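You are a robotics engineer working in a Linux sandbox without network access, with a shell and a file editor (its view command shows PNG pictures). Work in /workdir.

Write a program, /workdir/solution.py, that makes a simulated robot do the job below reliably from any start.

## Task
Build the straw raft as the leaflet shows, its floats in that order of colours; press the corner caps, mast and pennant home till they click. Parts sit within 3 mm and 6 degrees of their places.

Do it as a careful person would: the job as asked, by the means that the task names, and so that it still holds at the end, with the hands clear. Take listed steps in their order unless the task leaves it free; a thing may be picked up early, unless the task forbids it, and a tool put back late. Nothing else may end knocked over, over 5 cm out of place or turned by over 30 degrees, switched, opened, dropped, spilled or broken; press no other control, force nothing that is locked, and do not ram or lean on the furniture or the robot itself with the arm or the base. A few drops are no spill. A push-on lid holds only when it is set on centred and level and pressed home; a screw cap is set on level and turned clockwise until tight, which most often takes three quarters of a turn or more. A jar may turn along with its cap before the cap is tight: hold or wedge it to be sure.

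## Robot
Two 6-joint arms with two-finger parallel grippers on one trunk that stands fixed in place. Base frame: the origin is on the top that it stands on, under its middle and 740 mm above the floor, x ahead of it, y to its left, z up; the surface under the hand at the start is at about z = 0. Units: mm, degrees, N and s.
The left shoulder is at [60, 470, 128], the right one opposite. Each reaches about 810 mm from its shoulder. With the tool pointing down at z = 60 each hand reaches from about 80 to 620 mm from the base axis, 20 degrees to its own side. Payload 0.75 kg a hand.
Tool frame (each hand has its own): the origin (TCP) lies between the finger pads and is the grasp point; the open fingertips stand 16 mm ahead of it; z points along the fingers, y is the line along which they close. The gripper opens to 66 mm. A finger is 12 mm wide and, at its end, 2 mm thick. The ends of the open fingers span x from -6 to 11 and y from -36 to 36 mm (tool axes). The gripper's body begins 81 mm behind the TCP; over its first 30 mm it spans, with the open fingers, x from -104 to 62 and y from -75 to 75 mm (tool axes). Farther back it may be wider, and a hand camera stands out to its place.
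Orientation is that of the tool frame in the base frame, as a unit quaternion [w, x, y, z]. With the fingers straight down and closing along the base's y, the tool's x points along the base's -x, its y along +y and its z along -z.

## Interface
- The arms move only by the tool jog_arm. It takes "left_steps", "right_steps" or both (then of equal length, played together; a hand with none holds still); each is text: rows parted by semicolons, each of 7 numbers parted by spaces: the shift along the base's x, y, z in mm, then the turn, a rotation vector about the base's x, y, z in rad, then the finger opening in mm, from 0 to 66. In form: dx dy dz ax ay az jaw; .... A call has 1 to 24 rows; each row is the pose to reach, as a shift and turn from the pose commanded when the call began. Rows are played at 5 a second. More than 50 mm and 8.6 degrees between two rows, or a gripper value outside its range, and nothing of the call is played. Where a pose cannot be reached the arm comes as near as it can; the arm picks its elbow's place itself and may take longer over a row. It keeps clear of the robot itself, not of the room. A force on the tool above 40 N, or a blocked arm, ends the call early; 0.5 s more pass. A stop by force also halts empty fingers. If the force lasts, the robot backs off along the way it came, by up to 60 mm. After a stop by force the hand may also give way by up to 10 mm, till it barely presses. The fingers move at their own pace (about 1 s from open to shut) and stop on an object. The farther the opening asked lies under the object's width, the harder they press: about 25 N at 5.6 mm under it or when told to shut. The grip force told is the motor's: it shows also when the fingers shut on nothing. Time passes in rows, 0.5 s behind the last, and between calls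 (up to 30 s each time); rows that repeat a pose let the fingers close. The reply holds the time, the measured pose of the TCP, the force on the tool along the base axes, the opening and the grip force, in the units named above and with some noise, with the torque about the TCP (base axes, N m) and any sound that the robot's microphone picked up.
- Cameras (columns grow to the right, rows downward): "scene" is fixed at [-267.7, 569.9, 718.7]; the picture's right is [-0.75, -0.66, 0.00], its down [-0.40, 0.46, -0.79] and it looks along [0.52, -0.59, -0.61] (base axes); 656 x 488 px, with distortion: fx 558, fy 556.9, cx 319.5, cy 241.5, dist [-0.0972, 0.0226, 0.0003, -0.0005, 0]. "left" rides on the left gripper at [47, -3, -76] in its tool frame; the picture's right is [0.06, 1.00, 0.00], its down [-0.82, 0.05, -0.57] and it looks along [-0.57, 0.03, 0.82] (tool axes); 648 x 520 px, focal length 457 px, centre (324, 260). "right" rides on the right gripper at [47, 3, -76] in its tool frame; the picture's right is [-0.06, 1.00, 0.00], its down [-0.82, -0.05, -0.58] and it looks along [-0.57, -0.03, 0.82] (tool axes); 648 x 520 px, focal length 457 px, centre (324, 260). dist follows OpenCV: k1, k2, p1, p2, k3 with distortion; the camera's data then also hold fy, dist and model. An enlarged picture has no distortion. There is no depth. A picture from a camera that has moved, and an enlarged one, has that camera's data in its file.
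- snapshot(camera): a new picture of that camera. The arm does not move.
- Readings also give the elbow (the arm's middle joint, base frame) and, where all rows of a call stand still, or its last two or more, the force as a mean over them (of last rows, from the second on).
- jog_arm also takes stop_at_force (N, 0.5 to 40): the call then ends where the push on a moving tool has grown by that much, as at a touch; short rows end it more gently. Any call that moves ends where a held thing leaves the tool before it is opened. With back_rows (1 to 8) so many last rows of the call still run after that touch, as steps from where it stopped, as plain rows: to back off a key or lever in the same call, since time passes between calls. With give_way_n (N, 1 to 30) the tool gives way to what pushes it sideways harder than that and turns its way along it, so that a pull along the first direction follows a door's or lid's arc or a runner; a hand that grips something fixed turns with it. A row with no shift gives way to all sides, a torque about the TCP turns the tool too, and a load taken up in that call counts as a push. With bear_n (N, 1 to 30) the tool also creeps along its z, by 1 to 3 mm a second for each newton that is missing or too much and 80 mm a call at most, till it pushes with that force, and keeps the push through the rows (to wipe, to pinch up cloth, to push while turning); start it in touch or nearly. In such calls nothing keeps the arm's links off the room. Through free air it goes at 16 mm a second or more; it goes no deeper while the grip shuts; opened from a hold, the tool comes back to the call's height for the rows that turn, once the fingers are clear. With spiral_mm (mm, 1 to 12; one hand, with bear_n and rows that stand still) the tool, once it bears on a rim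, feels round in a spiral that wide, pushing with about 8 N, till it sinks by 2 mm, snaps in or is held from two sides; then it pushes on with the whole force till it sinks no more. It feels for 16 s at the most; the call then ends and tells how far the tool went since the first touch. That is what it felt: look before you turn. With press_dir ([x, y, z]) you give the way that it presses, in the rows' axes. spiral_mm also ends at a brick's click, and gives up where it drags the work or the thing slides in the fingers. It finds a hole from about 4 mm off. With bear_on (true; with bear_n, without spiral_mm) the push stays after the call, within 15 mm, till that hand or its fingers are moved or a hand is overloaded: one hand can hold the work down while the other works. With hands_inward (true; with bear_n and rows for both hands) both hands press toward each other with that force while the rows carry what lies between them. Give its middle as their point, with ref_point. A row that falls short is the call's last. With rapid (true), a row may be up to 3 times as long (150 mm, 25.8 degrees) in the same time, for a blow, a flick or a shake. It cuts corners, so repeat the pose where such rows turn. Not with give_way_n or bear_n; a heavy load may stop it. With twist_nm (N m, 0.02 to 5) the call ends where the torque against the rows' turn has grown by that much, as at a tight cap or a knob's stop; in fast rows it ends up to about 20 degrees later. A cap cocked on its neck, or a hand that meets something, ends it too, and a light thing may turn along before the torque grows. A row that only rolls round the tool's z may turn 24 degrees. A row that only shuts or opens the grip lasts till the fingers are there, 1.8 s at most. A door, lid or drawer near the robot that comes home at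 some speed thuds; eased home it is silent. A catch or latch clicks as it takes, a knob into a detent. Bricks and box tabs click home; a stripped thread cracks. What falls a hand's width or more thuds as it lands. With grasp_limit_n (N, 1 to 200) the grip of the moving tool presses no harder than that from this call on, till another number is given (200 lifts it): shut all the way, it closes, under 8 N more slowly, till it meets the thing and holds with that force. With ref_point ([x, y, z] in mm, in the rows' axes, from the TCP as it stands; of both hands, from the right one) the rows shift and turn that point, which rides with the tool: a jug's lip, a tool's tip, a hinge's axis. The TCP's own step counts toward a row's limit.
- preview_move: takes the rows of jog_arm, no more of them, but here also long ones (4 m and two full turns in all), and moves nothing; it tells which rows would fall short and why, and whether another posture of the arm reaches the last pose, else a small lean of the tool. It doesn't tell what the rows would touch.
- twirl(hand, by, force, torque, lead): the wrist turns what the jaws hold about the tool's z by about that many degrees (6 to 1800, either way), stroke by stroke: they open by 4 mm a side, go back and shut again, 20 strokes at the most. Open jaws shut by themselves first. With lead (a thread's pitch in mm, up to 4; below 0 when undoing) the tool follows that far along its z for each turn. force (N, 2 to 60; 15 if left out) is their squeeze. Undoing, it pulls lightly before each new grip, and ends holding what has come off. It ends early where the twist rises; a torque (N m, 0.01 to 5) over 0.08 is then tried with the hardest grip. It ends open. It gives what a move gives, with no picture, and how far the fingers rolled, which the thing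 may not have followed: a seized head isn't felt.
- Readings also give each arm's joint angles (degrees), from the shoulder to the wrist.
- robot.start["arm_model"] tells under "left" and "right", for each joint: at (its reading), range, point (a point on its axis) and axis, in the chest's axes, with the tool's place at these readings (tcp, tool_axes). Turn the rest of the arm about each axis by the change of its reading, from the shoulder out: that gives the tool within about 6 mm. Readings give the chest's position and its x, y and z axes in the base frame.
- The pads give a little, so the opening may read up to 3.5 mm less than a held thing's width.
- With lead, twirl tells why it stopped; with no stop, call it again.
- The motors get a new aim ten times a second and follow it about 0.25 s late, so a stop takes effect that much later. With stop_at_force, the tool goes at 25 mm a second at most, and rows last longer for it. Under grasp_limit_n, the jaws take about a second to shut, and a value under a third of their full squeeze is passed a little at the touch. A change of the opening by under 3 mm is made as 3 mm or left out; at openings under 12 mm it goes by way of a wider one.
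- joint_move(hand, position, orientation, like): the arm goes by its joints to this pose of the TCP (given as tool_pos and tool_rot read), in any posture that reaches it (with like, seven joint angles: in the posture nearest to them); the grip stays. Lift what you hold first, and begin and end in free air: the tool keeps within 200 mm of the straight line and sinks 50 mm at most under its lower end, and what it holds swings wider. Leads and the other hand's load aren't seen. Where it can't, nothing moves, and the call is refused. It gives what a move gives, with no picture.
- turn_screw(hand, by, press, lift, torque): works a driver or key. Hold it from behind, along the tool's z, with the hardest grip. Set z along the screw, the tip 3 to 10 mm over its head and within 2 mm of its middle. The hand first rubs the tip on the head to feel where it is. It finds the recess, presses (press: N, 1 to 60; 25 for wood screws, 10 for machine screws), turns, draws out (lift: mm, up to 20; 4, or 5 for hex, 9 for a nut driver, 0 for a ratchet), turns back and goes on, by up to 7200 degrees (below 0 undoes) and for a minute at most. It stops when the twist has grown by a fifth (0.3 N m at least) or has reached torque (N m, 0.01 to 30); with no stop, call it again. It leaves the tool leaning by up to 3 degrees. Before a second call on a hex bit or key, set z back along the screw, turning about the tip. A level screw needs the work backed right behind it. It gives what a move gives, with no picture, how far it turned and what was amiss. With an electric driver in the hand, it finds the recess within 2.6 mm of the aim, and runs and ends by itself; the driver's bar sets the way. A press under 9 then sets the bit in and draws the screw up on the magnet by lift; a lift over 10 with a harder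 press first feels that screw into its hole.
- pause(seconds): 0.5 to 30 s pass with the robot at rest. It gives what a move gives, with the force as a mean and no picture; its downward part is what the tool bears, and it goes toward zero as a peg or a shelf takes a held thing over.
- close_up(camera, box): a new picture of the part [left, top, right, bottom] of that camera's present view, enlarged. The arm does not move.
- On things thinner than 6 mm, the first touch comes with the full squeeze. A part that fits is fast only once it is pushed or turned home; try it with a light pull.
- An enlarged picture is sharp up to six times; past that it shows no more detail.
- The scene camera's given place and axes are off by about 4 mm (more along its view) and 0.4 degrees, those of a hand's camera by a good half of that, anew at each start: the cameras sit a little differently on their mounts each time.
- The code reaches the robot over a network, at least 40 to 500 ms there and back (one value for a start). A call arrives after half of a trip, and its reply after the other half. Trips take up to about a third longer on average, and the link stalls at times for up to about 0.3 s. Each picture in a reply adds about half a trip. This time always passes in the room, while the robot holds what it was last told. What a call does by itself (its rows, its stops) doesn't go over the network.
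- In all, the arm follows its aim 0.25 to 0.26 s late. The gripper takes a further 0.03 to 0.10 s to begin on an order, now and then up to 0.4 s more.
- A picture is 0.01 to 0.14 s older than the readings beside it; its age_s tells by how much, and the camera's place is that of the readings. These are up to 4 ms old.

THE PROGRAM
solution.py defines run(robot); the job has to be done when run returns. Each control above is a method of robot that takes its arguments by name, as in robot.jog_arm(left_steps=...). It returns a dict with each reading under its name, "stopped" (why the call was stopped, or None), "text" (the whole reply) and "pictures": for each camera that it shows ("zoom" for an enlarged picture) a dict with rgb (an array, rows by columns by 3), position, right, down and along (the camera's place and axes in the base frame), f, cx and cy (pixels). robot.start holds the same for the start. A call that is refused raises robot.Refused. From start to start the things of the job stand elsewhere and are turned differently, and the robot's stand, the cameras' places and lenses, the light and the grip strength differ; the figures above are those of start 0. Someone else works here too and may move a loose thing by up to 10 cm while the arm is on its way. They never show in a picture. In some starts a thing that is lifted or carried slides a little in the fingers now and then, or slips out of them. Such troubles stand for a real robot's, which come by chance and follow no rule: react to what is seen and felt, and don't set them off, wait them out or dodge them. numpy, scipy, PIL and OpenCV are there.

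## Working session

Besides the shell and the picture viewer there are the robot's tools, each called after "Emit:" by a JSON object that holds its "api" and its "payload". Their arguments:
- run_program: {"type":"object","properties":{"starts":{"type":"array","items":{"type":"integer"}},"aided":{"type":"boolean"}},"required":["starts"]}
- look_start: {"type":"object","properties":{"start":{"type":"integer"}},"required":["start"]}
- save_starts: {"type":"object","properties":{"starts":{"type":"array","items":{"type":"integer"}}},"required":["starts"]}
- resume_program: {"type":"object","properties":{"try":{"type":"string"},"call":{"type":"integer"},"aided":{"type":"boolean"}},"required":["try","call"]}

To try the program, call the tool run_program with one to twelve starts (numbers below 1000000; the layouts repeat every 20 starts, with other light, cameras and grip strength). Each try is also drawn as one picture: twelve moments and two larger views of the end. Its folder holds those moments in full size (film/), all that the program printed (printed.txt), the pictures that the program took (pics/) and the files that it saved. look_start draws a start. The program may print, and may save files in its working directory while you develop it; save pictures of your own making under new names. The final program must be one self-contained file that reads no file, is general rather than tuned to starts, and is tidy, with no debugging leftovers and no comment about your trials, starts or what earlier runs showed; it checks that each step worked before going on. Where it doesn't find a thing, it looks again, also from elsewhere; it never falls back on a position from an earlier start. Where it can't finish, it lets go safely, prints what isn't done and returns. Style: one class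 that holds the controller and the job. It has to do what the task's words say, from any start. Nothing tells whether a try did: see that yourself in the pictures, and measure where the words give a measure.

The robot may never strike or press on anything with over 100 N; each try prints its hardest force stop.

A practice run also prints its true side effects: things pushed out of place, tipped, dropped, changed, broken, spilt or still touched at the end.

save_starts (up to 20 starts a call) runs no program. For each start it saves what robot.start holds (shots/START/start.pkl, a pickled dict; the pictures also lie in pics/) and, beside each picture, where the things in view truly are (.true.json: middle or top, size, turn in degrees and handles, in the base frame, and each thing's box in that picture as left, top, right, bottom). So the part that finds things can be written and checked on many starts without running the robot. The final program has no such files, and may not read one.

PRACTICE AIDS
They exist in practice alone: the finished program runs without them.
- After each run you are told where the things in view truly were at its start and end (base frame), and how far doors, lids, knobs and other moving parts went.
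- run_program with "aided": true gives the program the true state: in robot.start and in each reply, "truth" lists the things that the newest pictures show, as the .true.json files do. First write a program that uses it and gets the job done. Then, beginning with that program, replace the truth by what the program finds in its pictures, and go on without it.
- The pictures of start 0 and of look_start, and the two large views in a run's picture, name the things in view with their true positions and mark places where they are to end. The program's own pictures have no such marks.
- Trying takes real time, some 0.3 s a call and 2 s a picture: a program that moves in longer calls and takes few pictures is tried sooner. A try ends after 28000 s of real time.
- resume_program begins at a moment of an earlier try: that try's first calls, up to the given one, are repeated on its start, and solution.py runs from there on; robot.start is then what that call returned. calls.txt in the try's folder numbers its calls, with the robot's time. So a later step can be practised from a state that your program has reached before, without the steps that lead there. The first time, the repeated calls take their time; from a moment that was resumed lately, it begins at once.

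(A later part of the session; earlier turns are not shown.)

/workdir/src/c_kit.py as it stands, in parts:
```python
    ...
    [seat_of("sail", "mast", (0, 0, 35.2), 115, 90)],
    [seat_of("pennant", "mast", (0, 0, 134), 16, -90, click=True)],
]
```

```bash
cd /workdir && sed -n 471,945p src/e_job.py
```

```text
    def follow(self, arm, path):
        arm.jaw = arm.jaw if arm.held else OPEN
        self.play(arm, path, rest=2)

    def park(self, arm, floor=0):
        side = np.sign(SHOULDERS[arm.name][1])
        for place in ((230, 400 * side, 250), (300, 330 * side, 260)):
            path = self.route(arm, self.posture(arm, at(*place) @ about(2, -20 * side) @ about(1, 175)), floor)
            if path:
                return self.follow(arm, path)
        raise RuntimeError(f"the {arm.name} arm cannot get out of the way")

    def station(self, arm, point, marks, distances, turns=range(-60, 61, 20), floor=0, keep_off=(), but=()):
        """Takes a hand's camera to where it sees these sets of marks best, aimed at the point and clear of the other
        arm's coming postures. False if there is no such place."""
        other, mount = self.other(arm), arm.camera.pose
        towards = heading(point - arm.base.pose[:3, 3])
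        aim = mount[:3, 3] + np.outer(distances, mount[:3, :3] @ unit((0, -0.16, 1)))
        tools = np.array([at(*point) @ about(2, towards + turn) @ about(1, 180 - lean) @ at(*-spot)
                          for turn, lean, spot in product(turns, (-12, 3, 18, 33, 48), aim)] + [self.where(arm.tool)])
        postures, top = self.posture(arm, tools), np.maximum(widened(self.heights(), 24), floor)
        usable = np.isfinite(strain(postures)) & (headroom(top, carry(tools, self.hand_points(arm))) > 16)
        others = np.vstack([self.arm_points(other, q) for q in (other.q, *keep_off)])
        hiders = self.hiders(np.eye(4), but, [other])
        own = [(part, inv(mount) @ T, True) for part, T in self.fingers(arm, OPEN)]
        worth = np.zeros(len(tools))
        for n in np.flatnonzero(usable):
            if self.gap(arm, postures[n], others) > 40:
                back = inv(tools[n] @ mount)
                in_way = own + [(part, back @ T, black) for part, T, black in hiders]
                seen = [carry(back, points) for points in marks]
                shares = [np.mean(in_picture(WIDE, points, 15) & ~hidden(in_way, points)) for points in seen]
                near = carry(back, point)
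                steep = 0.6 - 0.4 * unit(point - inv(back)[:3, 3])[2]
                worth[n] = np.prod(shares) * steep / np.linalg.norm(near) ** 0.7 / (1 + 0.08 * strain(postures[n]))
        if worth[-1] > 0.85 * worth.max() and len(turns) > 3 and arm.jaw == OPEN:
            return True
        for n in np.argsort(-worth[:-1])[:4]:
            path = worth[n] > 0 and self.route(arm, postures[n], floor)
            if path:
                self.follow(arm, path)
                return True
        return False

    def survey(self, arm, spot, distance=390, turns=(-25, 0, 25)):
        """A picture from high above a spot on the table, or None."""
        marks = [carry(at(*spot[:2], 10), np.vstack([spokes(12) * 60, spokes(20) * 130]))]
        everything = self.things
        for last_try in (False, True):
            if self.station(arm, np.r_[spot[:2], 10], marks, (distance, distance + 50), turns, TALLEST, but=everything):
                return self.look(arm)
            if not last_try:
                self.park(self.other(arm), TALLEST)
        return None

    # ------------------------------------------------------------ choosing grips

    def margins(self, thing):
        """Maps of the room without that thing, with ever smaller margins, for the fingers and for the hand's body."""
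        top = self.heights(thing)
        return [(widened(top, finger), widened(top, body) + body) for finger, body in ((6, 14), (2, 8), (0, 4))]

    def grip_costs(self, arm, T, twins, grips, opening, rise, maps=None):
        """The cost of each grip (columns) on each twin (rows) of a thing at T: it has to be within reach there,
        lifted by the rise and backed off, and, if maps are given, clear of everything with the jaws that far open."""
        tools = T @ twins[:, None] @ grips
        lean = np.degrees(np.arccos(np.clip(-tools[..., 2, 2], -1, 1)))
        cost = (lean / 35) ** 2 + (tools[..., 2, 1] / 0.15) ** 2 + np.where(lean > 75, np.inf, 0)
        poses = (tools, at(0, 0, rise) @ tools, tools @ at(0, 0, -BACK_OFF))
        postures = np.array([self.posture(arm, poses) for poses in poses])
        cost = cost + strain(postures).mean(0) + np.where(np.ptp(postures, axis=0).max(-1) > 70, np.inf, 0)
        cost[cost > 30] = np.inf
        if maps:
            near, far = paired(FINGER_POINTS, opening), paired(FINGER_POINTS[::3], OPEN) - UP * BACK_OFF
            fingers = np.vstack([near, near[::2] - UP * 18, near[::2] - UP * 36, far])
            body = np.vstack([paired(ROOT_POINTS, opening), PALM_POINTS, paired(ROOT_POINTS, OPEN) - UP * BACK_OFF,
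                              PALM_POINTS - UP * BACK_OFF])
            reached = np.isfinite(cost)
            fingers, body = carry(tools[reached], fingers), carry(tools[reached], body)
            clear = [(headroom(fine, fingers) > 0.3) & (headroom(rough, body) > 0) for fine, rough in maps]
            cost[reached] += np.select(clear, (0, 1.5, 14), np.inf)
        return cost

    def taking_costs(self, thing, T, maps=None):
        """For each arm, the cost of each of the kind's grips and twins on a thing that lies at T."""
        kind = thing.kind
        return [self.grip_costs(arm, T, kind.twins, kind.grips, kind.width + 12, 40, maps) + kind.costs
                for arm in self.arms]

    def seating_costs(self, arm, thing, seat, grips, maps):
        return self.grip_costs(arm, self.seat_pose(seat), thing.kind.twins, grips, thing.kind.width + 8,
                               seat.entry + HOVER, maps)

    def resting_places(self, thing):
        """Poses at which a thing could be put down on level ground, with room round it."""
        kind, top, places = thing.kind, self.heights(thing), []
        for margin in (26, 12):
            high, low = widened(top, margin), -widened(-top, 8)
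            for _ in range(1500):
                T = (at(self.dice.uniform(120, 430), self.dice.uniform(-230, 230), 0)
                     @ about(2, self.dice.uniform(0, 360)) @ kind.rests[self.dice.choice(kind.lays)])
                spots = cells(carry(T, kind.probes))
                level = high[spots].max()
                if level < BOARD_TOP + 1 and level - low[spots].min() < 1:
                    places.append(at(0, 0, level) @ T)
            if len(places) > 60:
                break
        return places[:250]

    def plan(self, thing, seat):
        """The arm and the grip (a tool pose in the thing's frame) for the next move of a thing,
        and where to put it down if it cannot go to its seat in one."""
        kind, maps, holder = thing.kind, self.margins(thing), self.holder(thing)
        if holder:
            grips, takes = inv(thing.pose)[None], [np.full((1, 1), 0 if arm is holder else np.inf) for arm in self.arms]
        else:
            grips, takes = kind.grips, self.taking_costs(thing, self.where(thing), maps)
        take = np.array([cost.min(0) for cost in takes])
        give = np.array([self.seating_costs(arm, thing, seat, grips, maps).min(0) for arm in self.arms])
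        best, via = take + give, None
        if best.min() > REGRIP + 3:
            last = [self.seating_costs(arm, thing, seat, kind.grips, maps).min(0) for arm in self.arms]

            def by_way_of(place, maps=None):
                again = np.array([cost.min(0) for cost in self.taking_costs(thing, place, maps)]) + last
                down = [self.grip_costs(arm, place, kind.twins, grips, kind.width + 8, 40, maps).min(0)
                        for arm in self.arms]
                return take + down + min(again.min(), 60) + REGRIP

            for place in sorted(self.resting_places(thing), key=lambda place: by_way_of(place).min())[:8]:
                cost = by_way_of(place, maps)
                if cost.min() < best.min():
                    best, via = cost, place
        if not np.isfinite(best.min()):
            raise RuntimeError(f"no grip takes the {thing.name} to its place")
        side, number = np.unravel_index(best.argmin(), best.shape)
        return self.arms[side], kind.twins[takes[side][:, number].argmin()] @ grips[number], via

    def choose(self, seats):
        """The loose part for the first of these seats, such that all of them are served best."""
        seats = [seat for seat in seats if seat.name == seats[0].name]
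        things = [thing for thing in self.parts if thing.name == seats[0].name and not thing.seat]
        if len(things) == 1:
            return things[0]
        costs = np.zeros((len(seats), len(things)))
        for n, thing in enumerate(things):
            maps = self.margins(thing)
            take = np.array([cost.min(0) for cost in self.taking_costs(thing, self.where(thing), maps)])
            for m, seat in enumerate(seats):
                give = [self.seating_costs(arm, thing, seat, thing.kind.grips, None).min(0) for arm in self.arms]
                costs[m, n] = min((take + give).min(), min(take.min(), 40) + REGRIP + 6)
        return things[linear_sum_assignment(costs)[1][0]]

    # ------------------------------------------------------------ handling

    def carriers(self, seat):
        return [thing for thing in self.things if thing.name == seat.on and (thing.seat or thing is self.frame)]

    def seat_pose(self, seat):
        poses = np.array([self.where(thing) for thing in self.carriers(seat)])
        up = unit(poses[:, :3, 2].mean(0))
        left = unit(np.cross(up, self.where(self.frame)[:3, 0]))
        return pose(np.c_[np.cross(left, up), left, up], carry(poses, [seat.point]).mean((0, 1))) @ about(2, seat.turn)

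    def nearest_twin(self, thing, seat):
        off, twins = inv(self.seat_pose(seat)) @ self.where(thing), thing.kind.twins
        return twins[(twins * off)[:, :3, :3].sum((1, 2)).argmax()]

    def misfit(self, thing, seat):
        """How far a thing is from a seat: the shift in the seat's axes, and the angle."""
        off, twin = inv(self.seat_pose(seat)) @ self.where(thing), self.nearest_twin(thing, seat)
        axes = range(3) if thing.kind.spin is None else [thing.kind.spin]
        return off[:3, 3], max(angle(off[:3, axis], twin[:3, axis]) for axis in axes)

    def has_begun(self, thing, seat):
        """Whether a part has begun to go into its seat."""
        off = inv(self.seat_pose(seat)) @ self.where(thing)
        return np.hypot(*off[:2, 3]) < 5 and off[2, 3] < seat.entry - 3 and angle(off[:3, 2], UP) < 12

    def approach(self, arm, thing, grip, opening):
        """Looks at a thing from close by and brings the tool to a pose on it. True if it got there."""
        kind = thing.kind
        for _ in range(3):
            planned = self.where(thing)
            self.clear_for(arm, planned @ grip)
            self.travel(arm, planned @ grip @ at(0, 0, -BACK_OFF))
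            view = self.look(arm)
            if not self.track(view, thing, (doubt_of(0.8, 0.8), doubt_of(4, 6))):
                thing.known = False
                raise RuntimeError(f"the {thing.name} is no longer where it was")
            if opening and self.is_reversed(view, thing):
                self.put(thing, thing.pose @ kind.flip, doubt_of(1.5, 2), thing.parent)
                raise RuntimeError(f"the {thing.name} lies the other way round")
            if np.abs(carry(self.where(thing), kind.probes) - carry(planned, kind.probes)).max() < 10:
                break
        goal, arm.jaw = self.where(thing) @ grip, opening
        left, miss = self.ease(arm, goal, -goal[:3, 2], 0, PAD_POINTS)
        return left < 3.5 and miss < 3.5

    def pick(self, arm, thing, grip):
        kind = thing.kind
        if self.approach(arm, thing, grip, kind.width + 12):
            self.set_jaw(arm, 0, 4, grasp_limit_n=kind.squeeze)
        if not -4.5 < arm.width - kind.width < 2.5:
            self.let_go(arm, kind.width + 12)
            self.loosen(thing, doubt_of(3, 4))
            raise RuntimeError(f"the {thing.name} was not gripped")
        arm.held = thing
        self.attach(thing, arm.tool)
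        self.loosen(thing, doubt_of(0.4, 1))
        thing.pose[1, 3] -= carry(thing.pose, carry(grip, PAD))[1]
        self.shift(arm, UP * 40)

    def clear_for(self, arm, tool):
        """Parks the other arm if it is near that pose of the tool."""
        other = self.other(arm)
        if self.gap(arm, self.posture(arm, tool), self.arm_points(other, other.q)) < 40:
            self.park(other)

    def let_go(self, arm, opening):
        """Opens the fingers a little and draws the hand back along them."""
        if arm.held:
            self.attach(arm.held, None)
            arm.held = None
        self.set_jaw(arm, opening)
        self.shift(arm, -BACK_OFF * self.where(arm.tool)[:3, 2], spacing=20)
        self.set_jaw(arm, OPEN, 3)

    def slips(self, thing):
        """Ever greater doubts of how a held thing may have slid between the pads."""
        spin = doubt_of(0, (0, 0, 2 * (len(thing.kind.twins) < 3 and thing.kind.size < 100)))
        return [doubt_at(doubt_of((mm, 0.15, mm), (0.4, degrees, 0.4)), at(*-PAD) @ thing.pose) + spin * mm
                for mm, degrees in ((1, 2), (4, 7), (10, 18))]

    def sight_raft(self, view):
        """Measures the raft by its frame, bars and deck; it may have slid a little, or been moved far."""
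        marks = [thing for thing in self.parts if thing.seat and thing.name in ("bar", "deck")] + [self.frame]
        for mm, degrees in ((0.6, 0.3), (6, 4), (40, 10)):
            self.loosen(self.frame, doubt_of((mm, mm, 0.05), (0.03, 0.03, degrees)))
            seen = [self.track(view, mark) for mark in marks] if mm < 40 else [self.find_frame(view)]
            if any(seen) or False not in seen or view.arm.held:
                return

    def sight(self, arm, thing, seat, doubts):
        """One hand's picture of a part and of the raft that it goes on. True if it shows the part."""
        view = self.look(arm)
        self.sight_raft(view)
        for carrier in self.carriers(seat):
            if carrier is not self.frame:
                self.track(view, carrier, (doubt_of(0.2, 0.15), doubt_of(1.5, 2)))
        return self.track(view, thing, doubts)

    def watch(self, arm, thing, seat, goal, turns=range(-60, 61, 20)):
        """Takes the other hand to where it sees the part in this one, and the seat."""
        place = self.seat_pose(seat)
        part = carry(self.where(thing), thing.kind.probes[:50])
        target = np.vstack([carry(self.where(t), t.kind.cloud) for t in self.carriers(seat)])
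        target = target[np.argsort(cdist(target, carry(place, thing.kind.probes)).min(1))[:150:3]]
        raft = carry(self.where(self.frame), self.frame.kind.probes[:40])
        coming = [self.posture(arm, goal), self.posture(arm, goal @ at(0, 0, -BACK_OFF))]
        return self.station(self.other(arm), (part.mean(0) + target.mean(0)) / 2, [part, target, raft],
                            (190, 240, 300, 370), turns, keep_off=coming, but=[thing, self.frame, *self.carriers(seat)])

    def insert(self, arm, thing, seat):
        """Brings a held part over its seat, lines it up by the cameras and lowers it in."""
        kind, watcher, begun = thing.kind, self.other(arm), self.has_begun(thing, seat)
        costs = self.seating_costs(arm, thing, seat, inv(thing.pose)[None], self.margins(thing))
        twin = self.nearest_twin(thing, seat) if begun else kind.twins[costs.argmin()]

        def goal():
            return self.seat_pose(seat) @ twin @ inv(thing.pose)

        def ease(short, **options):
            return self.ease(arm, goal(), self.seat_pose(seat)[:3, 2], short, carry(thing.pose, kind.mates), **options)

        if not begun:
            self.clear_for(arm, goal())
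            self.travel(arm, at(0, 0, seat.entry + HOVER) @ goal())
        watched = self.watch(arm, thing, seat, goal())
        seen = watched and self.sight(watcher, thing, seat, self.slips(thing))
        if not (self.sight(arm, thing, seat, (TINY,) if seen else self.slips(thing)) or seen):
            raise RuntimeError(f"the {thing.name} does not show in the {arm.name} hand")
        if not begun:
            ease(seat.entry + 16)
            if watched:
                self.sight(watcher, thing, seat, [doubt / 4 for doubt in self.slips(thing)])
            for last_try in (False, False, True):
                if ease(seat.entry + 3)[1] < 1.4 or last_try:
                    break
                self.shift(arm, UP * 24)
        self.fitting = thing
        left = ease(max(seat.entry - 8, 2), free=False)[0]
        if left < seat.entry - 4:
            left = ease(2, stride=3, free=begun)[0]
        self.loosen(self.frame, SHOVED)
        if seat.click and left < seat.entry - 4:
            self.press(arm, left + 4)
        elif left > 4:
            self.shift(arm, UP * (seat.entry + HOVER - left))
            raise RuntimeError(f"the {thing.name} caught {left:.0f} mm above its seat")
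        self.let_go(arm, kind.width + 8)
        self.inspect(thing, seat, [watcher, arm] if watched else [arm])

    def press(self, arm, give):
        """Pushes down ever harder till the part clicks or the tool has sunk that far; then eases off. The command
        goes the way that the soft joints would yield, so that the tool does not creep sideways."""
        tool = self.where(arm.tool)
        rates = tool[:3, :3] @ arm.chain.rates[:3]
        way = rates @ (rates[2] / STIFFNESS)
        way, pushed, sunk = np.r_[way / way[2], 0, 0, 0], 0.0, 0.0
        while not self.fitting.clicked and arm.force[2] < HARDEST and pushed < 70 and sunk < give:
            stride = np.clip((HARDEST + 2 - arm.force[2]) / 2.5, 2, 5)
            self.jog(arm, [-stride * way])
            pushed, sunk = pushed + stride, tool[2, 3] - self.where(arm.tool)[2, 3]
        self.jog(arm, np.outer([0.5, 1], max(pushed - sunk, 0) * way))

    def push_home(self, thing, seat):
        """Presses a part that stands loosely in its seat home with the shut fingertips."""
        pushes, maps = at(0, 0, thing.kind.cloud[:, 2].max()) @ PUSHES, self.margins(thing)
        costs = np.array([self.grip_costs(arm, self.where(thing), SPINS, pushes, 0, 30, maps) for arm in self.arms])
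        side, spin, number = np.unravel_index(costs.argmin(), costs.shape)
        arm, self.fitting = self.arms[side], thing
        if self.approach(arm, thing, SPINS[spin] @ pushes[number], 0):
            self.press(arm, seat.entry)
            thing.pushed += 1
        self.loosen(self.frame, SHOVED)
        self.let_go(arm, 0)
        self.inspect(thing, seat, [arm])

    def inspect(self, thing, seat, arms):
        """Looks at a part that was let go, and counts it as fitted if it is in its seat and has clicked if it must."""
        doubts, seen, self.fitting = (doubt_of(1.2, 1.5), doubt_of(5, 8)), False, None
        for arm in arms:
            seen = self.sight(arm, thing, seat, (TINY,) if seen else doubts) or seen
        if thing.clicked:
            place = inv(self.where(self.frame)) @ self.seat_pose(seat)
            turn = heading((inv(self.seat_pose(seat)) @ self.where(thing))[:3, 0])
            self.put(thing, place @ about(2, turn), doubt_of(0.4, 1), self.frame)
        elif not seen:
            thing.known = False
            raise RuntimeError(f"the {thing.name} is not where it was let go")
        elif seat.click and thing.pushed < 2:
            raise RuntimeError(f"the {thing.name} has not clicked")
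        else:
            off, turn = self.misfit(thing, seat)
            if np.linalg.norm(off) > 2.4 or turn > 4.5:
                thing.pushed = 0
                raise RuntimeError(f"the {thing.name} sits {np.linalg.norm(off):.1f} mm and {turn:.0f} degrees off")
        thing.seat = seat
        self.attach(thing, self.frame)

    def set_down(self, arm, thing, place):
        kind = thing.kind
        costs = self.grip_costs(arm, place, kind.twins, inv(thing.pose)[None], kind.width + 8, 40, self.margins(thing))
        place = place @ kind.twins[costs.argmin()]
        self.clear_for(arm, place @ inv(thing.pose))
        self.travel(arm, at(0, 0, 25) @ place @ inv(thing.pose))
        self.track(self.look(arm), thing, self.slips(thing))
        self.ease(arm, place @ inv(thing.pose), UP, 0.5, PAD_POINTS)
        self.let_go(arm, kind.width + 8)
        thing.known = bool(self.track(self.look(arm), thing, (doubt_of(1.5, 2), doubt_of(5, 8))))

    # ------------------------------------------------------------ the job

    def calibrate(self):
        """Measures each camera against its fingers, and each arm against the frame."""
        for arm in self.arms:
            view = self.view_of(arm, self.robot.start["pictures"][arm.name])
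            kind = kind_of([(joined(*[moved(T, part) for part, T in self.fingers(arm, arm.width)]), "black")])
            fit = fit_edges(view, kind, inv(arm.camera.pose), self.doubt_between(arm.camera, arm.tool), ())
            if fit and fit.match > 0.5:
                self.absorb(arm.camera, arm.tool, fit.pose, fit.info * 0.3)
        for arm in self.arms:
            self.park(self.other(arm), TALLEST)
            side = np.sign(SHOULDERS[arm.name][1])
            for spot in ((330, 50), (250, -100), (250, 150), (400, -50), (400, 150)):
                view = self.survey(arm, self.frame.pose[:2, 3] if self.frame.known else spot,
                                   turns=(self.dice.uniform(10, 35) * side,))
                if view and self.find_frame(view):
                    break
            else:
                raise RuntimeError("the frame was not found")
            self.loosen(arm.chain, np.eye(6) * 0.3 ** 2)
            if not self.board.known:
                self.put(self.board, np.eye(4), doubt_of((3, 3, 0.05), (0.02, 0.02, 1)), self.frame)
                self.put(self.leaflet, at(160, 0, -BOARD_TOP), doubt_of((12, 20, 1), (0.1, 1, 2.5)), self.frame)
                self.attach(self.board, None)
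                self.attach(self.leaflet, None)
            self.scan(view)
            for turn, distance in ((-30, 330), (55, 300)):
                view = self.survey(arm, self.frame.pose[:2, 3], distance, (turn * side,))
                if view:
                    self.track(view, self.frame) or self.find_frame(view)
                    self.scan(view)

    def search(self, wanted):
        """Looks round till these parts are known for sure: where they seem to be or were last, and all over."""
        around = [carry(self.board.pose, (*spot, 0))[:2] for spot in SEARCH_SPOTS] * 2
        tries = [0] * len(wanted)
        for number in range(len(around) + len(wanted)):
            open_ones = [n for n, thing in enumerate(wanted) if not (thing.known and thing.sure)]
            leads = [n for n in open_ones if tries[n] < 3 and wanted[n].pose[:3, 3].any()]
            if not around or not leads and all(thing.known for thing in wanted):
                break
            if leads:
                lead = min(leads, key=lambda n: tries[n])
                spot, tries[lead] = carry(self.where(wanted[lead]), wanted[lead].kind.centre), tries[lead] + 1
            else:
                spot = around.pop(0)
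            first = self.arms[int(spot[1] < self.dice.uniform(-40, 40))]
            turns = self.dice.uniform(-1, 1) * (50 if leads or number > 14 else 15) + np.array([-20, 0, 20])
            for arm in (first, self.other(first)):
                view = not arm.held and self.survey(arm, spot, 340 if leads else 390, turns)
                if view:
                    self.scan(view)
                    break
        if not all(thing.known for thing in wanted):
            raise RuntimeError("not found: " + ", ".join(thing.name for thing in wanted if not thing.known))

    def advance(self, seats):
        """One move of a part towards the first of these seats."""
        seat = seats[0]
        spare = [thing for thing in self.parts if thing.name == seat.name and not thing.seat]
        holder = next((arm for arm in self.arms if arm.held), None)
        for thing in spare:
            if thing.clicked:
                if holder:
                    self.let_go(holder, thing.kind.width + 8)
                return self.inspect(thing, seat, [])
            if seat.click and thing.known and not holder and self.has_begun(thing, seat):
                if thing.kind.spin or self.misfit(thing, seat)[1] < 5:
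                    return self.push_home(thing, seat)
        if not holder:
            self.search(spare)
        thing = holder.held if holder else self.choose(seats)
        arm, grip, via = self.plan(thing, seat)
        if not holder:
            self.pick(arm, thing, grip)
        if via is None:
            self.insert(arm, thing, seat)
        else:
            self.set_down(arm, thing, via)

    def vacant(self, seats):
        return [seat for seat in seats if not any(thing.seat is seat for thing in self.parts)]

    def build(self):
        self.calibrate()
        self.search(self.parts)
        for seats in STEPS:
            for _ in range(2 * len(seats) + 7):
                if self.vacant(seats):
                    try:
                        self.advance(self.vacant(seats))
                    except RuntimeError as trouble:
                        print(f"Trying again: {trouble}.")
            if self.vacant(seats):
                raise RuntimeError(f"the {self.vacant(seats)[0].name} would not go in")

    def run(self):
        try:
            self.build()
        except RuntimeError as trouble:
            print(f"Stopped: {trouble}.")
        for arm in self.arms:
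            try:
                self.park(arm)
            except RuntimeError as trouble:
                print(f"Not cleared away: {trouble}.")
        missing = [seat.name for seats in STEPS for seat in self.vacant(seats)]
        print("Not done: " + ", ".join(missing) + "." if missing else "The raft is built.")


def run(robot):
    RaftBuilder(robot).run()
```

```bash
cd /workdir && sed -i 's/seat_of("pennant", "mast", (0, 0, 134), 16, -90, click=True)/seat_of("pennant", "mast", (0, 0, 138), 12, -90, click=True)/' src/c_kit.py && python3 dev/build.py && cat dev/fake.py && cat dev/l.sh && cat dev/ed.py && cat dev/st.py
```

```text
1872 lines
# offline planner test: kinematic robot with friction, oracle vision.  usage: fake.py layout...
exec(open('/workdir/dev/lib.py').read())
V=int(os.environ.get('V',0))
class Fake:
    class Refused(Exception): pass
    def __init__(s,n):
        st=pickle.load(open(f'/workdir/shots/{n}/start.pkl','rb')); s.q={};s.cmd={};s.w={};s.t=0;s.calls=0;s.pics=0
        for h in SHOULDERS:
            w,*x=st[h+'_tool_rot']; s.cmd[h]=pose(Rotation.from_quat([*x,w]).as_matrix(),np.subtract(st[h+'_tool_pos'],SHOULDERS[h])); s.q[h]=joints_for(s.cmd[h]); s.w[h]=66.
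        s.start=s.reply(); s.want=0
    def reply(s):
        r={'stopped':None,'text':''}
        for h in SHOULDERS:
            T=links(s.q[h])[-1]; x=Rotation.from_matrix(T[:3,:3]).as_quat()
            r.update({h+'_tool_pos':T[:3,3]+SHOULDERS[h],h+'_tool_rot':[x[3],*x[:3]],h+'_gripper_width':s.w[h],h+'_force':[0,0,0]})
        return r
    def jog_arm(s,left_steps=None,right_steps=None,**k):
        s.calls+=1; s.t+=.8
        for h,txt in(('left',left_steps),('right',right_steps)):
            if not txt: continue
            rows=np.array([r.split() for r in txt.split(';')],float); T0=s.cmd[h]; assert len(rows)<=24
            for r in rows:
                T=pose(Rotation.from_rotvec(r[3:6]).as_matrix()@T0[:3,:3],T0[:3,3]+r[:3]); d=steps_between(np.array([s.cmd[h],T]))[0]
                assert np.linalg.norm(d[:3])<50 and np.degrees(np.linalg.norm(d[3:]))<8.6,d
                s.cmd[h]=T; c=joints_for(T); s.q[h]=np.clip(s.q[h],c-FRICTION,c+FRICTION); s.t+=.2
                s.w[h]=r[6] if r[6] else s.want
        return s.reply()
def truth(n):
    th={}
    for c in('scene','left','right'):
        for t in json.load(open(f'/workdir/shots/{n}/pics/000_{c}.true.json'))['things']: th[(t['name'],tuple(t['centre']))]=t
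    return list(th.values())
class Test(RaftBuilder):
    def calibrate(s):
        th=truth(s.n); m=[t for t in th if 'mast' in t['name']][0]['centre']; F=at(m[0]+40,m[1]+335,BOARD_TOP)
        s.put(s.frame,F,doubt_of(.3,.1)); s.put(s.board,F,TINY); s.put(s.leaflet,F@at(150,0,-BOARD_TOP),TINY)
        for a in s.arms:
            s.doubt[a.base.slot,a.base.slot]=doubt_of(.5,.1); s.doubt[a.chain.slot,a.chain.slot]=np.eye(6)*.15**2; s.doubt[a.camera.slot,a.camera.slot]=doubt_of(.2,.1)
        spare=[(x,y) for x in(100,140,190) for y in(-100,-20,100)]
        for p in s.parts:
            c=[t for t in th if t['name'].endswith(p.name)]; k=p.kind
            if c:
                t=c[0]; th.remove(t); R=about(2,t['yaw']); tilt=t['tilt']
                if p.name=='cap': R=R@(about(0,180) if tilt>150 else LYING if tilt>60 else np.eye(4))
                if p.name=='bar' and tilt>20: R=R@about(0,tilt)
                if p.name=='deck' and t['yaw']==0: R=about(2,180*(s.n%2))
                T=at(*t['centre'])@R@at(*-k.centre)
                if p.name=='pennant': T=F@at(-130,-240,0)@about(2,-90)
            elif p.name=='pennant': T=F@at(-130,-240,0)@about(2,-90)
            else:
                while True:
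                    T=at(*spare.pop(),0)
                    if s.heights()[cells(carry(T,spokes(8)*25))].max()<1: break
            s.put(p,T,doubt_of(.6,.6)); p.sure=True; p.eye=np.zeros(3)
    def look(s,arm):
        s.robot.pics+=1; return Record(arm=arm,zoom=1.,**vars(WIDE))
    def look_closely(s,wide,point,radius):
        s.robot.pics+=1; seen=carry(inv(s.where(wide.arm.camera)),point); half=wide.size*min(max(radius*wide.f/seen[2]/wide.size[1],.1),.5)
        mid=np.clip(project(wide,seen),half,wide.size-half); z=wide.size[0]/2/half[0]
        return Record(arm=wide.arm,zoom=z,f=wide.f*z,size=wide.size,centre=(wide.centre-mid+half)*z)
    def track(s,view,thing,doubts=(TINY,)):
        cam=view.arm.camera; T=s.between(cam,thing)[0]; sam=edge_samples(view,thing.kind,T,s.hiders(s.where(cam),[thing]))
        if V: print('   track',view.arm.name,thing.name,len(sam.place))
        if len(sam.place)<thing.kind.enough: return None
        r=edge_rates(view,sam,T)[1]; w,sw=edge_weights(view,sam,np.where(sam.inner,.25,.65))
        s.loosen(thing,doubts[0]); s.absorb(cam,thing,T,(r.T*w-np.outer(r.T@sw,sw))@r); return True
    def is_reversed(s,*a): return False
    def press(s,*a): s.fitting.clicked=True
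    def pick(s,arm,thing,grip):
        s.robot.want=thing.kind.width-1; T=s.where(thing)@grip
        s.log+=f"\n {thing.name[:9]:9s} {arm.name[0]} lean{angle(T[:3,2],-UP):3.0f}"; s.marks=(time.process_time(),s.robot.t)
        return super().pick(arm,thing,grip)
    def set_down(s,arm,thing,place):
        s.log+=f" VIA {place[:3,3].round()} z{place[2,2]:.0f}"; super().set_down(arm,thing,place)
    def watch(s,*a,**k):
        r=super().watch(*a,**k)
        if not r: s.log+=' UNWATCHED'
        return r
    def insert(s,arm,thing,seat):
        s.cur=seat; s.said=False; super().insert(arm,thing,seat); s.log+=f" cpu{time.process_time()-s.marks[0]:.0f} t{s.robot.t-s.marks[1]:.0f}"
    def let_go(s,arm,o):
        t=arm.held
        if t and getattr(s,'cur',None):
            c=min(s.carriers(s.cur),key=lambda c:0); D=s.doubt_between(c,t)
            sd=max(np.sqrt(np.linalg.eigvalsh(doubt_at(D,at(*m))[:2,:2] if t.name[-5:]!='float' else doubt_at(D,at(*m))[:2,:2]).max()) for m in t.kind.mates)
            s.log+=f" -> lean{angle(s.where(arm.tool)[:3,2],-UP):3.0f} sd{sd:.2f} q{arm.q.round().astype(int).tolist()}".replace(', ',','); s.cur=None
        super().let_go(arm,o)
_print=print; said=[]
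def print(*a,**k):
    if a not in said[-2:] and a[0]!='The raft is built.' and not a[0].startswith(('Not done','Stopped')): _print(*a,**k)
    said.append(a)
for n in map(int,sys.argv[1:]):
    t=time.time(); r=Fake(n); b=Test(r); b.n=n; b.log=''
    try: b.run()
    finally: print(f'== {n}: cpu {time.time()-t:.0f} robot {r.t:.0f} calls {r.calls} pics {r.pics}',b.log if os.environ.get('L') else '; '.join(l.strip()[:60] for l in b.log.split('\n') if 'VIA' in l or 'UNW' in l),flush=True)
# l.sh RUN from to [pattern of extra lines]: compact log
awk -v a=$2 -v b=$3 '$1>=a && $1<=b' /workdir/runs/$1*/log.txt | if [ -n "$4" ]; then grep -v "station<\|park<\|travel<\|let_go<" | awk -v p="$4" '!/ see / || $0~p'; else grep -v " see \|station<\|park<\|travel<\|let_go<"; fi | sed 's/  */ /g; s/^ //' | cut -d' ' -f1,3- | cut -c1-${W:-175}
import re,sys
def sub(path,old,new,count=1):
    s=open('/workdir/src/'+path).read()
    assert s.count(old)>=1,(path,old[:60])
    assert count!=1 or s.count(old)==1,('many',path,old[:60])
    open('/workdir/src/'+path,'w').write(s.replace(old,new))
def method(name,new,path='e_job.py',indent='    '):
    s=open('/workdir/src/'+path).read()
    m=re.search(rf'^{indent}def {name}\(.*?(?=^{indent}def |^{indent}# ---|^[^ \n]|\Z)',s,re.S|re.M); assert m,name
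    new=new.strip('\n')
    open('/workdir/src/'+path,'w').write(s[:m.start()]+(new+('\n\n' if indent else '\n\n\n') if new else '')+s[m.end():])
def func(name,new,path): method(name,new,path,'')
# exec this: b=state(run,call) ; v=view(b,run,call) with the readings of that moment
exec(open('/workdir/dev/lib.py').read())
SHARED = list(KINDS.values()) + [s for ss in STEPS for s in ss]
class _U(pickle.Unpickler):
    def persistent_load(self, i): return SHARED[i]
def rdir(run): return glob.glob(f'/workdir/runs/{run}*')[0]
_recs={}
def rec(run,n):
    if run not in _recs: _recs[run]=pickle.load(open(rdir(run)+'/rec.pkl','rb'))
    R,r=_recs[run]; return r[n-(int(R[-8:-4]) if R else 0)]
def state(run,n):
    b=RaftBuilder.__new__(RaftBuilder); b.fitting=None; b.__dict__.update(_U(open(f'{rdir(run)}/s{n:04d}.pkl','rb')).load()); return b
def view(b,run,n):
    m=n
    while 'left_tool_pos' not in rec(run,m)[2]: m-=1
    b.note(rec(run,m)[2]); name,k,r=rec(run,n); arm=b.arms[k['camera']=='right']; p=dict(r['pictures'][arm.name]); p['rgb']=cv2.imdecode(p['rgb'],1)
    return b.view_of(arm,p)
def thing(b,name,i=0): return [t for t in b.things if t.name==name][i]
```

Emit:
{"api": "run_program", "payload": {"starts": [30,20]}}

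```text
start 30: the program ran to its end; ended at 461 s after 413 calls; force stops 0; side effects: none; picture: runs/019_start30/film.png
truly, at the start (base frame, mm): red float middle [295.0, 250.0, 23.0], turned -90.0 degrees; yellow float middle [381.0, 250.0, 23.0], turned -90.0 degrees; blue float middle [252.0, 250.0, 23.0], turned -90.0 degrees; blue float middle [424.0, 250.0, 23.0], turned -90.0 degrees; yellow float middle [467.0, 250.0, 23.0], turned -90.0 degrees; red float middle [338.0, 250.0, 23.0], turned -90.0 degrees; green clamp bar middle [385.0, -155.0, 27.0], turned -90.0 degrees; green clamp bar middle [385.0, -205.0, 27.0], turned -90.0 degrees; brown deck middle [199.0, -316.0, 18.0], turned -1.0 degrees; orange life ring middle [121.0, -72.0, 6.0], turned -139.0 degrees; striped sail middle [435.0, -330.0, 54.0], turned 0.0 degrees; black corner cap middle [207.0, -226.0, 9.0], turned 133.0 degrees; black corner cap middle [202.0, 56.0, 9.0], turned -109.0 degrees; black corner cap middle [188.0, 201.0, 9.0], turned -123.0 degrees; black corner cap middle [505.0, 39.0, 9.0], turned -101.0 degrees; purple mast middle [340.0, -335.0, 84.0], turned -90.0 degrees
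truly, at the end (base frame, mm): red float middle [314.0, 2.0, 23.0], turned -90.0 degrees; yellow float middle [340.0, 2.0, 23.0], turned -90.0 degrees; blue float middle [367.0, 1.0, 23.0], turned 90.0 degrees; blue float middle [393.0, 2.0, 23.0], turned -90.0 degrees; yellow float middle [419.0, 2.0, 23.0], turned -90.0 degrees; red float middle [445.0, 1.0, 23.0], turned -90.0 degrees; green clamp bar middle [380.0, 92.0, 40.0], turned -90.0 degrees; green clamp bar middle [380.0, -90.0, 40.0], turned -90.0 degrees; brown deck middle [199.0, -316.0, 18.0], turned -1.0 degrees; orange life ring middle [121.0, -72.0, 6.0], turned -139.0 degrees; striped sail middle [435.0, -330.0, 54.0], turned 0.0 degrees; black corner cap middle [207.0, -226.0, 9.0], turned 133.0 degrees; black corner cap middle [202.0, 56.0, 9.0], turned -109.0 degrees; black corner cap middle [188.0, 201.0, 9.0], turned -123.0 degrees; black corner cap middle [505.0, 39.0, 9.0], turned -101.0 degrees; purple mast middle [340.0, -335.0, 84.0], turned -90.0 degrees
411 no grip takes the cap to its place. | 411 no grip takes the cap to its place. | 411 no grip takes the cap to its place. | 411 no grip takes the cap to its place. | 411 no grip takes the cap to its place. | 411 no grip takes the cap to its place. | 411 no grip takes the cap to its place. | 411 no grip takes the cap to its place. | 411 no grip takes the cap to its place. | 411 no grip takes the cap to its place. | 411 no grip takes the cap to its place. | 411 no grip takes the cap to its place. | 411 no grip takes the cap to its place. | 411 no grip takes the cap to its place. | 411 no grip takes the cap to its place. | 411 Stopped: the cap would not go in. | 413 Not done: cap, cap, cap, cap, deck, ring, mast, sail, pennant. | cpu 83

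start 20: the program ran to its end; ended at 888 s after 850 calls; force stops 0; side effects: none; picture: runs/019_start20/film.png
truly, at the start (base frame, mm): red float middle [295.0, 250.0, 23.0], turned -90.0 degrees; yellow float middle [381.0, 250.0, 23.0], turned -90.0 degrees; blue float middle [252.0, 250.0, 23.0], turned -90.0 degrees; blue float middle [424.0, 250.0, 23.0], turned -90.0 degrees; yellow float middle [467.0, 250.0, 23.0], turned -90.0 degrees; red float middle [338.0, 250.0, 23.0], turned -90.0 degrees; green clamp bar middle [182.0, -287.0, 10.0], turned -166.0 degrees; green clamp bar middle [421.0, -190.0, 27.0], turned -97.0 degrees; brown deck middle [385.0, -268.0, 28.0], turned 0.0 degrees; orange life ring middle [125.0, -70.0, 6.0], turned -23.0 degrees; striped sail middle [435.0, -330.0, 54.0], turned 0.0 degrees; black corner cap middle [186.0, 242.0, 9.0], turned 176.0 degrees; black corner cap middle [204.0, 123.0, 8.0], turned -88.0 degrees; black corner cap middle [242.0, -308.0, 18.0], turned -47.0 degrees; black corner cap middle [156.0, 180.0, 9.0], turned 8.0 degrees; purple mast middle [340.0, -335.0, 84.0], turned -90.0 degrees
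truly, at the end (base frame, mm): red float middle [315.0, 1.0, 23.0], turned -89.0 degrees; yellow float middle [341.0, 1.0, 23.0], turned -89.0 degrees; blue float middle [368.0, 2.0, 23.0], turned -89.0 degrees; yellow float middle [419.0, 1.0, 23.0], turned -89.0 degrees; red float middle [446.0, 2.0, 23.0], turned -89.0 degrees; green clamp bar middle [381.0, -90.0, 40.0], turned 91.0 degrees; green clamp bar middle [379.0, 92.0, 40.0], turned -89.0 degrees; brown deck middle [377.0, 0.0, 55.0], turned -88.0 degrees; orange life ring middle [376.0, 45.0, 58.0], turned 32.0 degrees; striped sail middle [378.0, -30.0, 129.0], turned 90.0 degrees; black corner cap middle [292.0, 91.0, 47.0], turned 175.0 degrees; black corner cap middle [468.0, -89.0, 47.0], turned -31.0 degrees; black corner cap middle [294.0, -91.0, 47.0], turned -35.0 degrees; black corner cap middle [466.0, 93.0, 47.0], turned 34.0 degrees; purple mast middle [378.0, -29.0, 123.0], turned -22.0 degrees; pink pennant middle [378.0, -49.0, 198.0], turned -89.0 degrees
850 The raft is built. | cpu 60
```

```bash
cd /workdir && sed -i 's/runs\/\$1\*/runs\/$1*/' dev/l.sh && ls runs | tail -3 && W=200 dev/l.sh 019_start20 0 900 | grep -v "ease\|FOUND" | head -120
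```

```text
018_start27
019_start20
019_start30
19 calibrate<0 
35 ADVANCE red float
50 pick<35 left red float tcp[340 245 76] lean20 w11.1 f[ 1 -1 -7]
82 misfit red float [-0.2 -0.6 -0.5] 0.1
82 insert<50 left red float red float tcp[447 17 85] lean21 w65.9 f[ 14 -15 0]
82 ADVANCE yellow float
98 pick<82 left yellow float tcp[470 245 77] lean21 w10.9 f[ 1 0 -7]
124 misfit yellow float [-0.2 0.1 0.1] 0.4
124 insert<98 left yellow float yellow float tcp[421 16 87] lean20 w65.9 f[ 9 -10 -2]
124 ADVANCE blue float
138 pick<124 left blue float tcp[428 242 76] lean10 w10.9 f[ 0 0 -7]
169 misfit blue float [-0.3 -0.2 0.1] 0.1
169 insert<138 left blue float blue float tcp[396 4 89] lean12 w65.7 f[ 5 -7 -4]
169 ADVANCE blue float
184 pick<169 left blue float tcp[255 242 77] lean11 w11.1 f[-1 0 -7]
207 misfit blue float [ 0.9 -0.5 -0.1] 0.1
207 insert<184 left blue float blue float tcp[372 2 87] lean11 w65.7 f[ 6 -9 -2]
207 ADVANCE yellow float
224 pick<207 left yellow float tcp[385 242 78] lean10 w11.1 f[ 0 -1 -6]
251 misfit yellow float [ 0.1 -0.3 -0.1] 0.1
251 insert<224 left yellow float yellow float tcp[346 3 91] lean9 w65.9 f[ 1 -2 -5]
251 ADVANCE red float
266 pick<251 left red float tcp[298 244 75] lean10 w10.9 f[ 0 0 -7]
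306 misfit red float [ 1.3 -0.2 -0.4] 0.0
306 insert<266 left red float red float tcp[320 2 93] lean11 w65.5 f[ 2 -4 -4]
306 ADVANCE bar
321 pick<306 right bar tcp[ 385 -189 74] lean40 w16.8 f[ 1 1 -7]
352 misfit bar [0.6 0.7 0.2] 0.2
352 insert<321 right bar bar tcp[310 90 89] lean40 w65.7 f[ 5 19 -2]
352 ADVANCE bar
368 pick<352 right bar tcp[ 184 -285 57] lean0 w16.8 f[ 0 2 -8]
400 misfit bar [-0. 0.3 0. ] 0.1
400 insert<368 right bar bar tcp[387 -94 103] lean2 w65.7 f[ 3 4 -4]
400 ADVANCE cap
402 ends cap 0.34+0.00 0.17-0.20
415 pick<400 left cap tcp[159 173 68] lean11 w14.7 f[ 0 0 -7]
444 !! heard: snap
445 press 65.7F4 64.4F11 64.3F13 64.2F15 64.1F18 63.2F20 63.4F0
450 insert<415 left cap cap tcp[464 90 120] lean13 w65.9 f[ 11 -10 0]
450 ADVANCE cap
453 ends cap 0.41+0.00 0.21+0.00
465 pick<450 left cap tcp[194 116 58] lean30 w14.7 f[ 0 1 -7]
469 MISS r469 frame n560 m0.44
473 MISS r473 frame n544 m0.41
488 !! heard: snap
489 press 51.4F7 51.2F7 50.9F10 50.6F11 49.6F14 50.3F4
494 MISS l494 cap n63 m0.38
494 insert<465 left cap cap tcp[470 -36 82] lean59 w65.9 f[ 8 -8 -6]
494 ADVANCE cap
496 ends cap 0.55+0.00 0.27-0.20
510 pick<494 left cap tcp[190 233 63] lean1 w14.9 f[ 0 0 -5]
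540 !! heard: snap
541 press 61.2F7 60.6F15 59.9F19 59.9F6
546 insert<510 left cap cap tcp[293 83 115] lean2 w65.9 f[ 3 -6 -2]
546 ADVANCE cap
548 ends cap 0.59+0.00 0.28-0.20
561 pick<546 right cap tcp[ 248 -307 75] lean1 w14.9 f[ 3 1 -7]
589 !! heard: snap
590 press 64.6F5 64.0F16 63.3F18 63.4F3
595 insert<561 right cap cap tcp[298 -91 116] lean2 w65.9 f[ 3 6 -3]
595 ADVANCE deck
597 ends deck 0.47+0.20 0.34-0.20
609 pick<595 right deck tcp[ 394 -270 74] lean10 w44.7 f[ 2 1 -7]
642 misfit deck [-0.9 0.4 -0. ] 0.5
642 insert<609 right deck deck tcp[385 -18 111] lean12 w65.7 f[10 12 -1]
642 ADVANCE ring
659 pick<642 left ring tcp[125 -74 53] lean9 w37.8 f[-1 -2 -6]
696 misfit ring [0.3 0.1 0.7] 0.6
696 insert<659 left ring ring tcp[378 50 116] lean10 w65.7 f[ 0 -1 -7]
696 ADVANCE mast
699 ends mast 0.55+0.00 0.44+0.00
712 pick<696 right mast tcp[ 340 -338 110] lean35 w6.5 f[ 3 2 -6]
743 !! heard: snap
744 press 105.8F4 104.6F9 104.4F12 104.3F16 103.3F18 103.6F2
748 MISS l748 frame n299 m0.42
749 insert<712 right mast mast tcp[364 -59 146] lean38 w65.9 f[ 8 9 -2]
749 ADVANCE sail
764 pick<749 right sail tcp[ 432 -332 145] lean40 w12.6 f[ 2 1 -6]
803 misfit sail [0.5 0.5 0.8] 1.1
803 insert<764 right sail sail tcp[359 -68 217] lean42 w65.9 f[6 7 0]
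803 ADVANCE pennant
818 pick<803 right pennant tcp[ 254 -249 77] lean19 w12.8 f[ 1 1 -8]
842 !! heard: snap
843 press 212.7F4 212.6F2 212.5F9 212.1F10 211.7F14 210.8F14 221.1F-5
847 MISS l847 mast n23 m0.50
848 insert<818 right pennant pennant tcp[381 -56 265] lean20 w65.7 f[ 0 0 -3]
850 SAID The raft is built.
```

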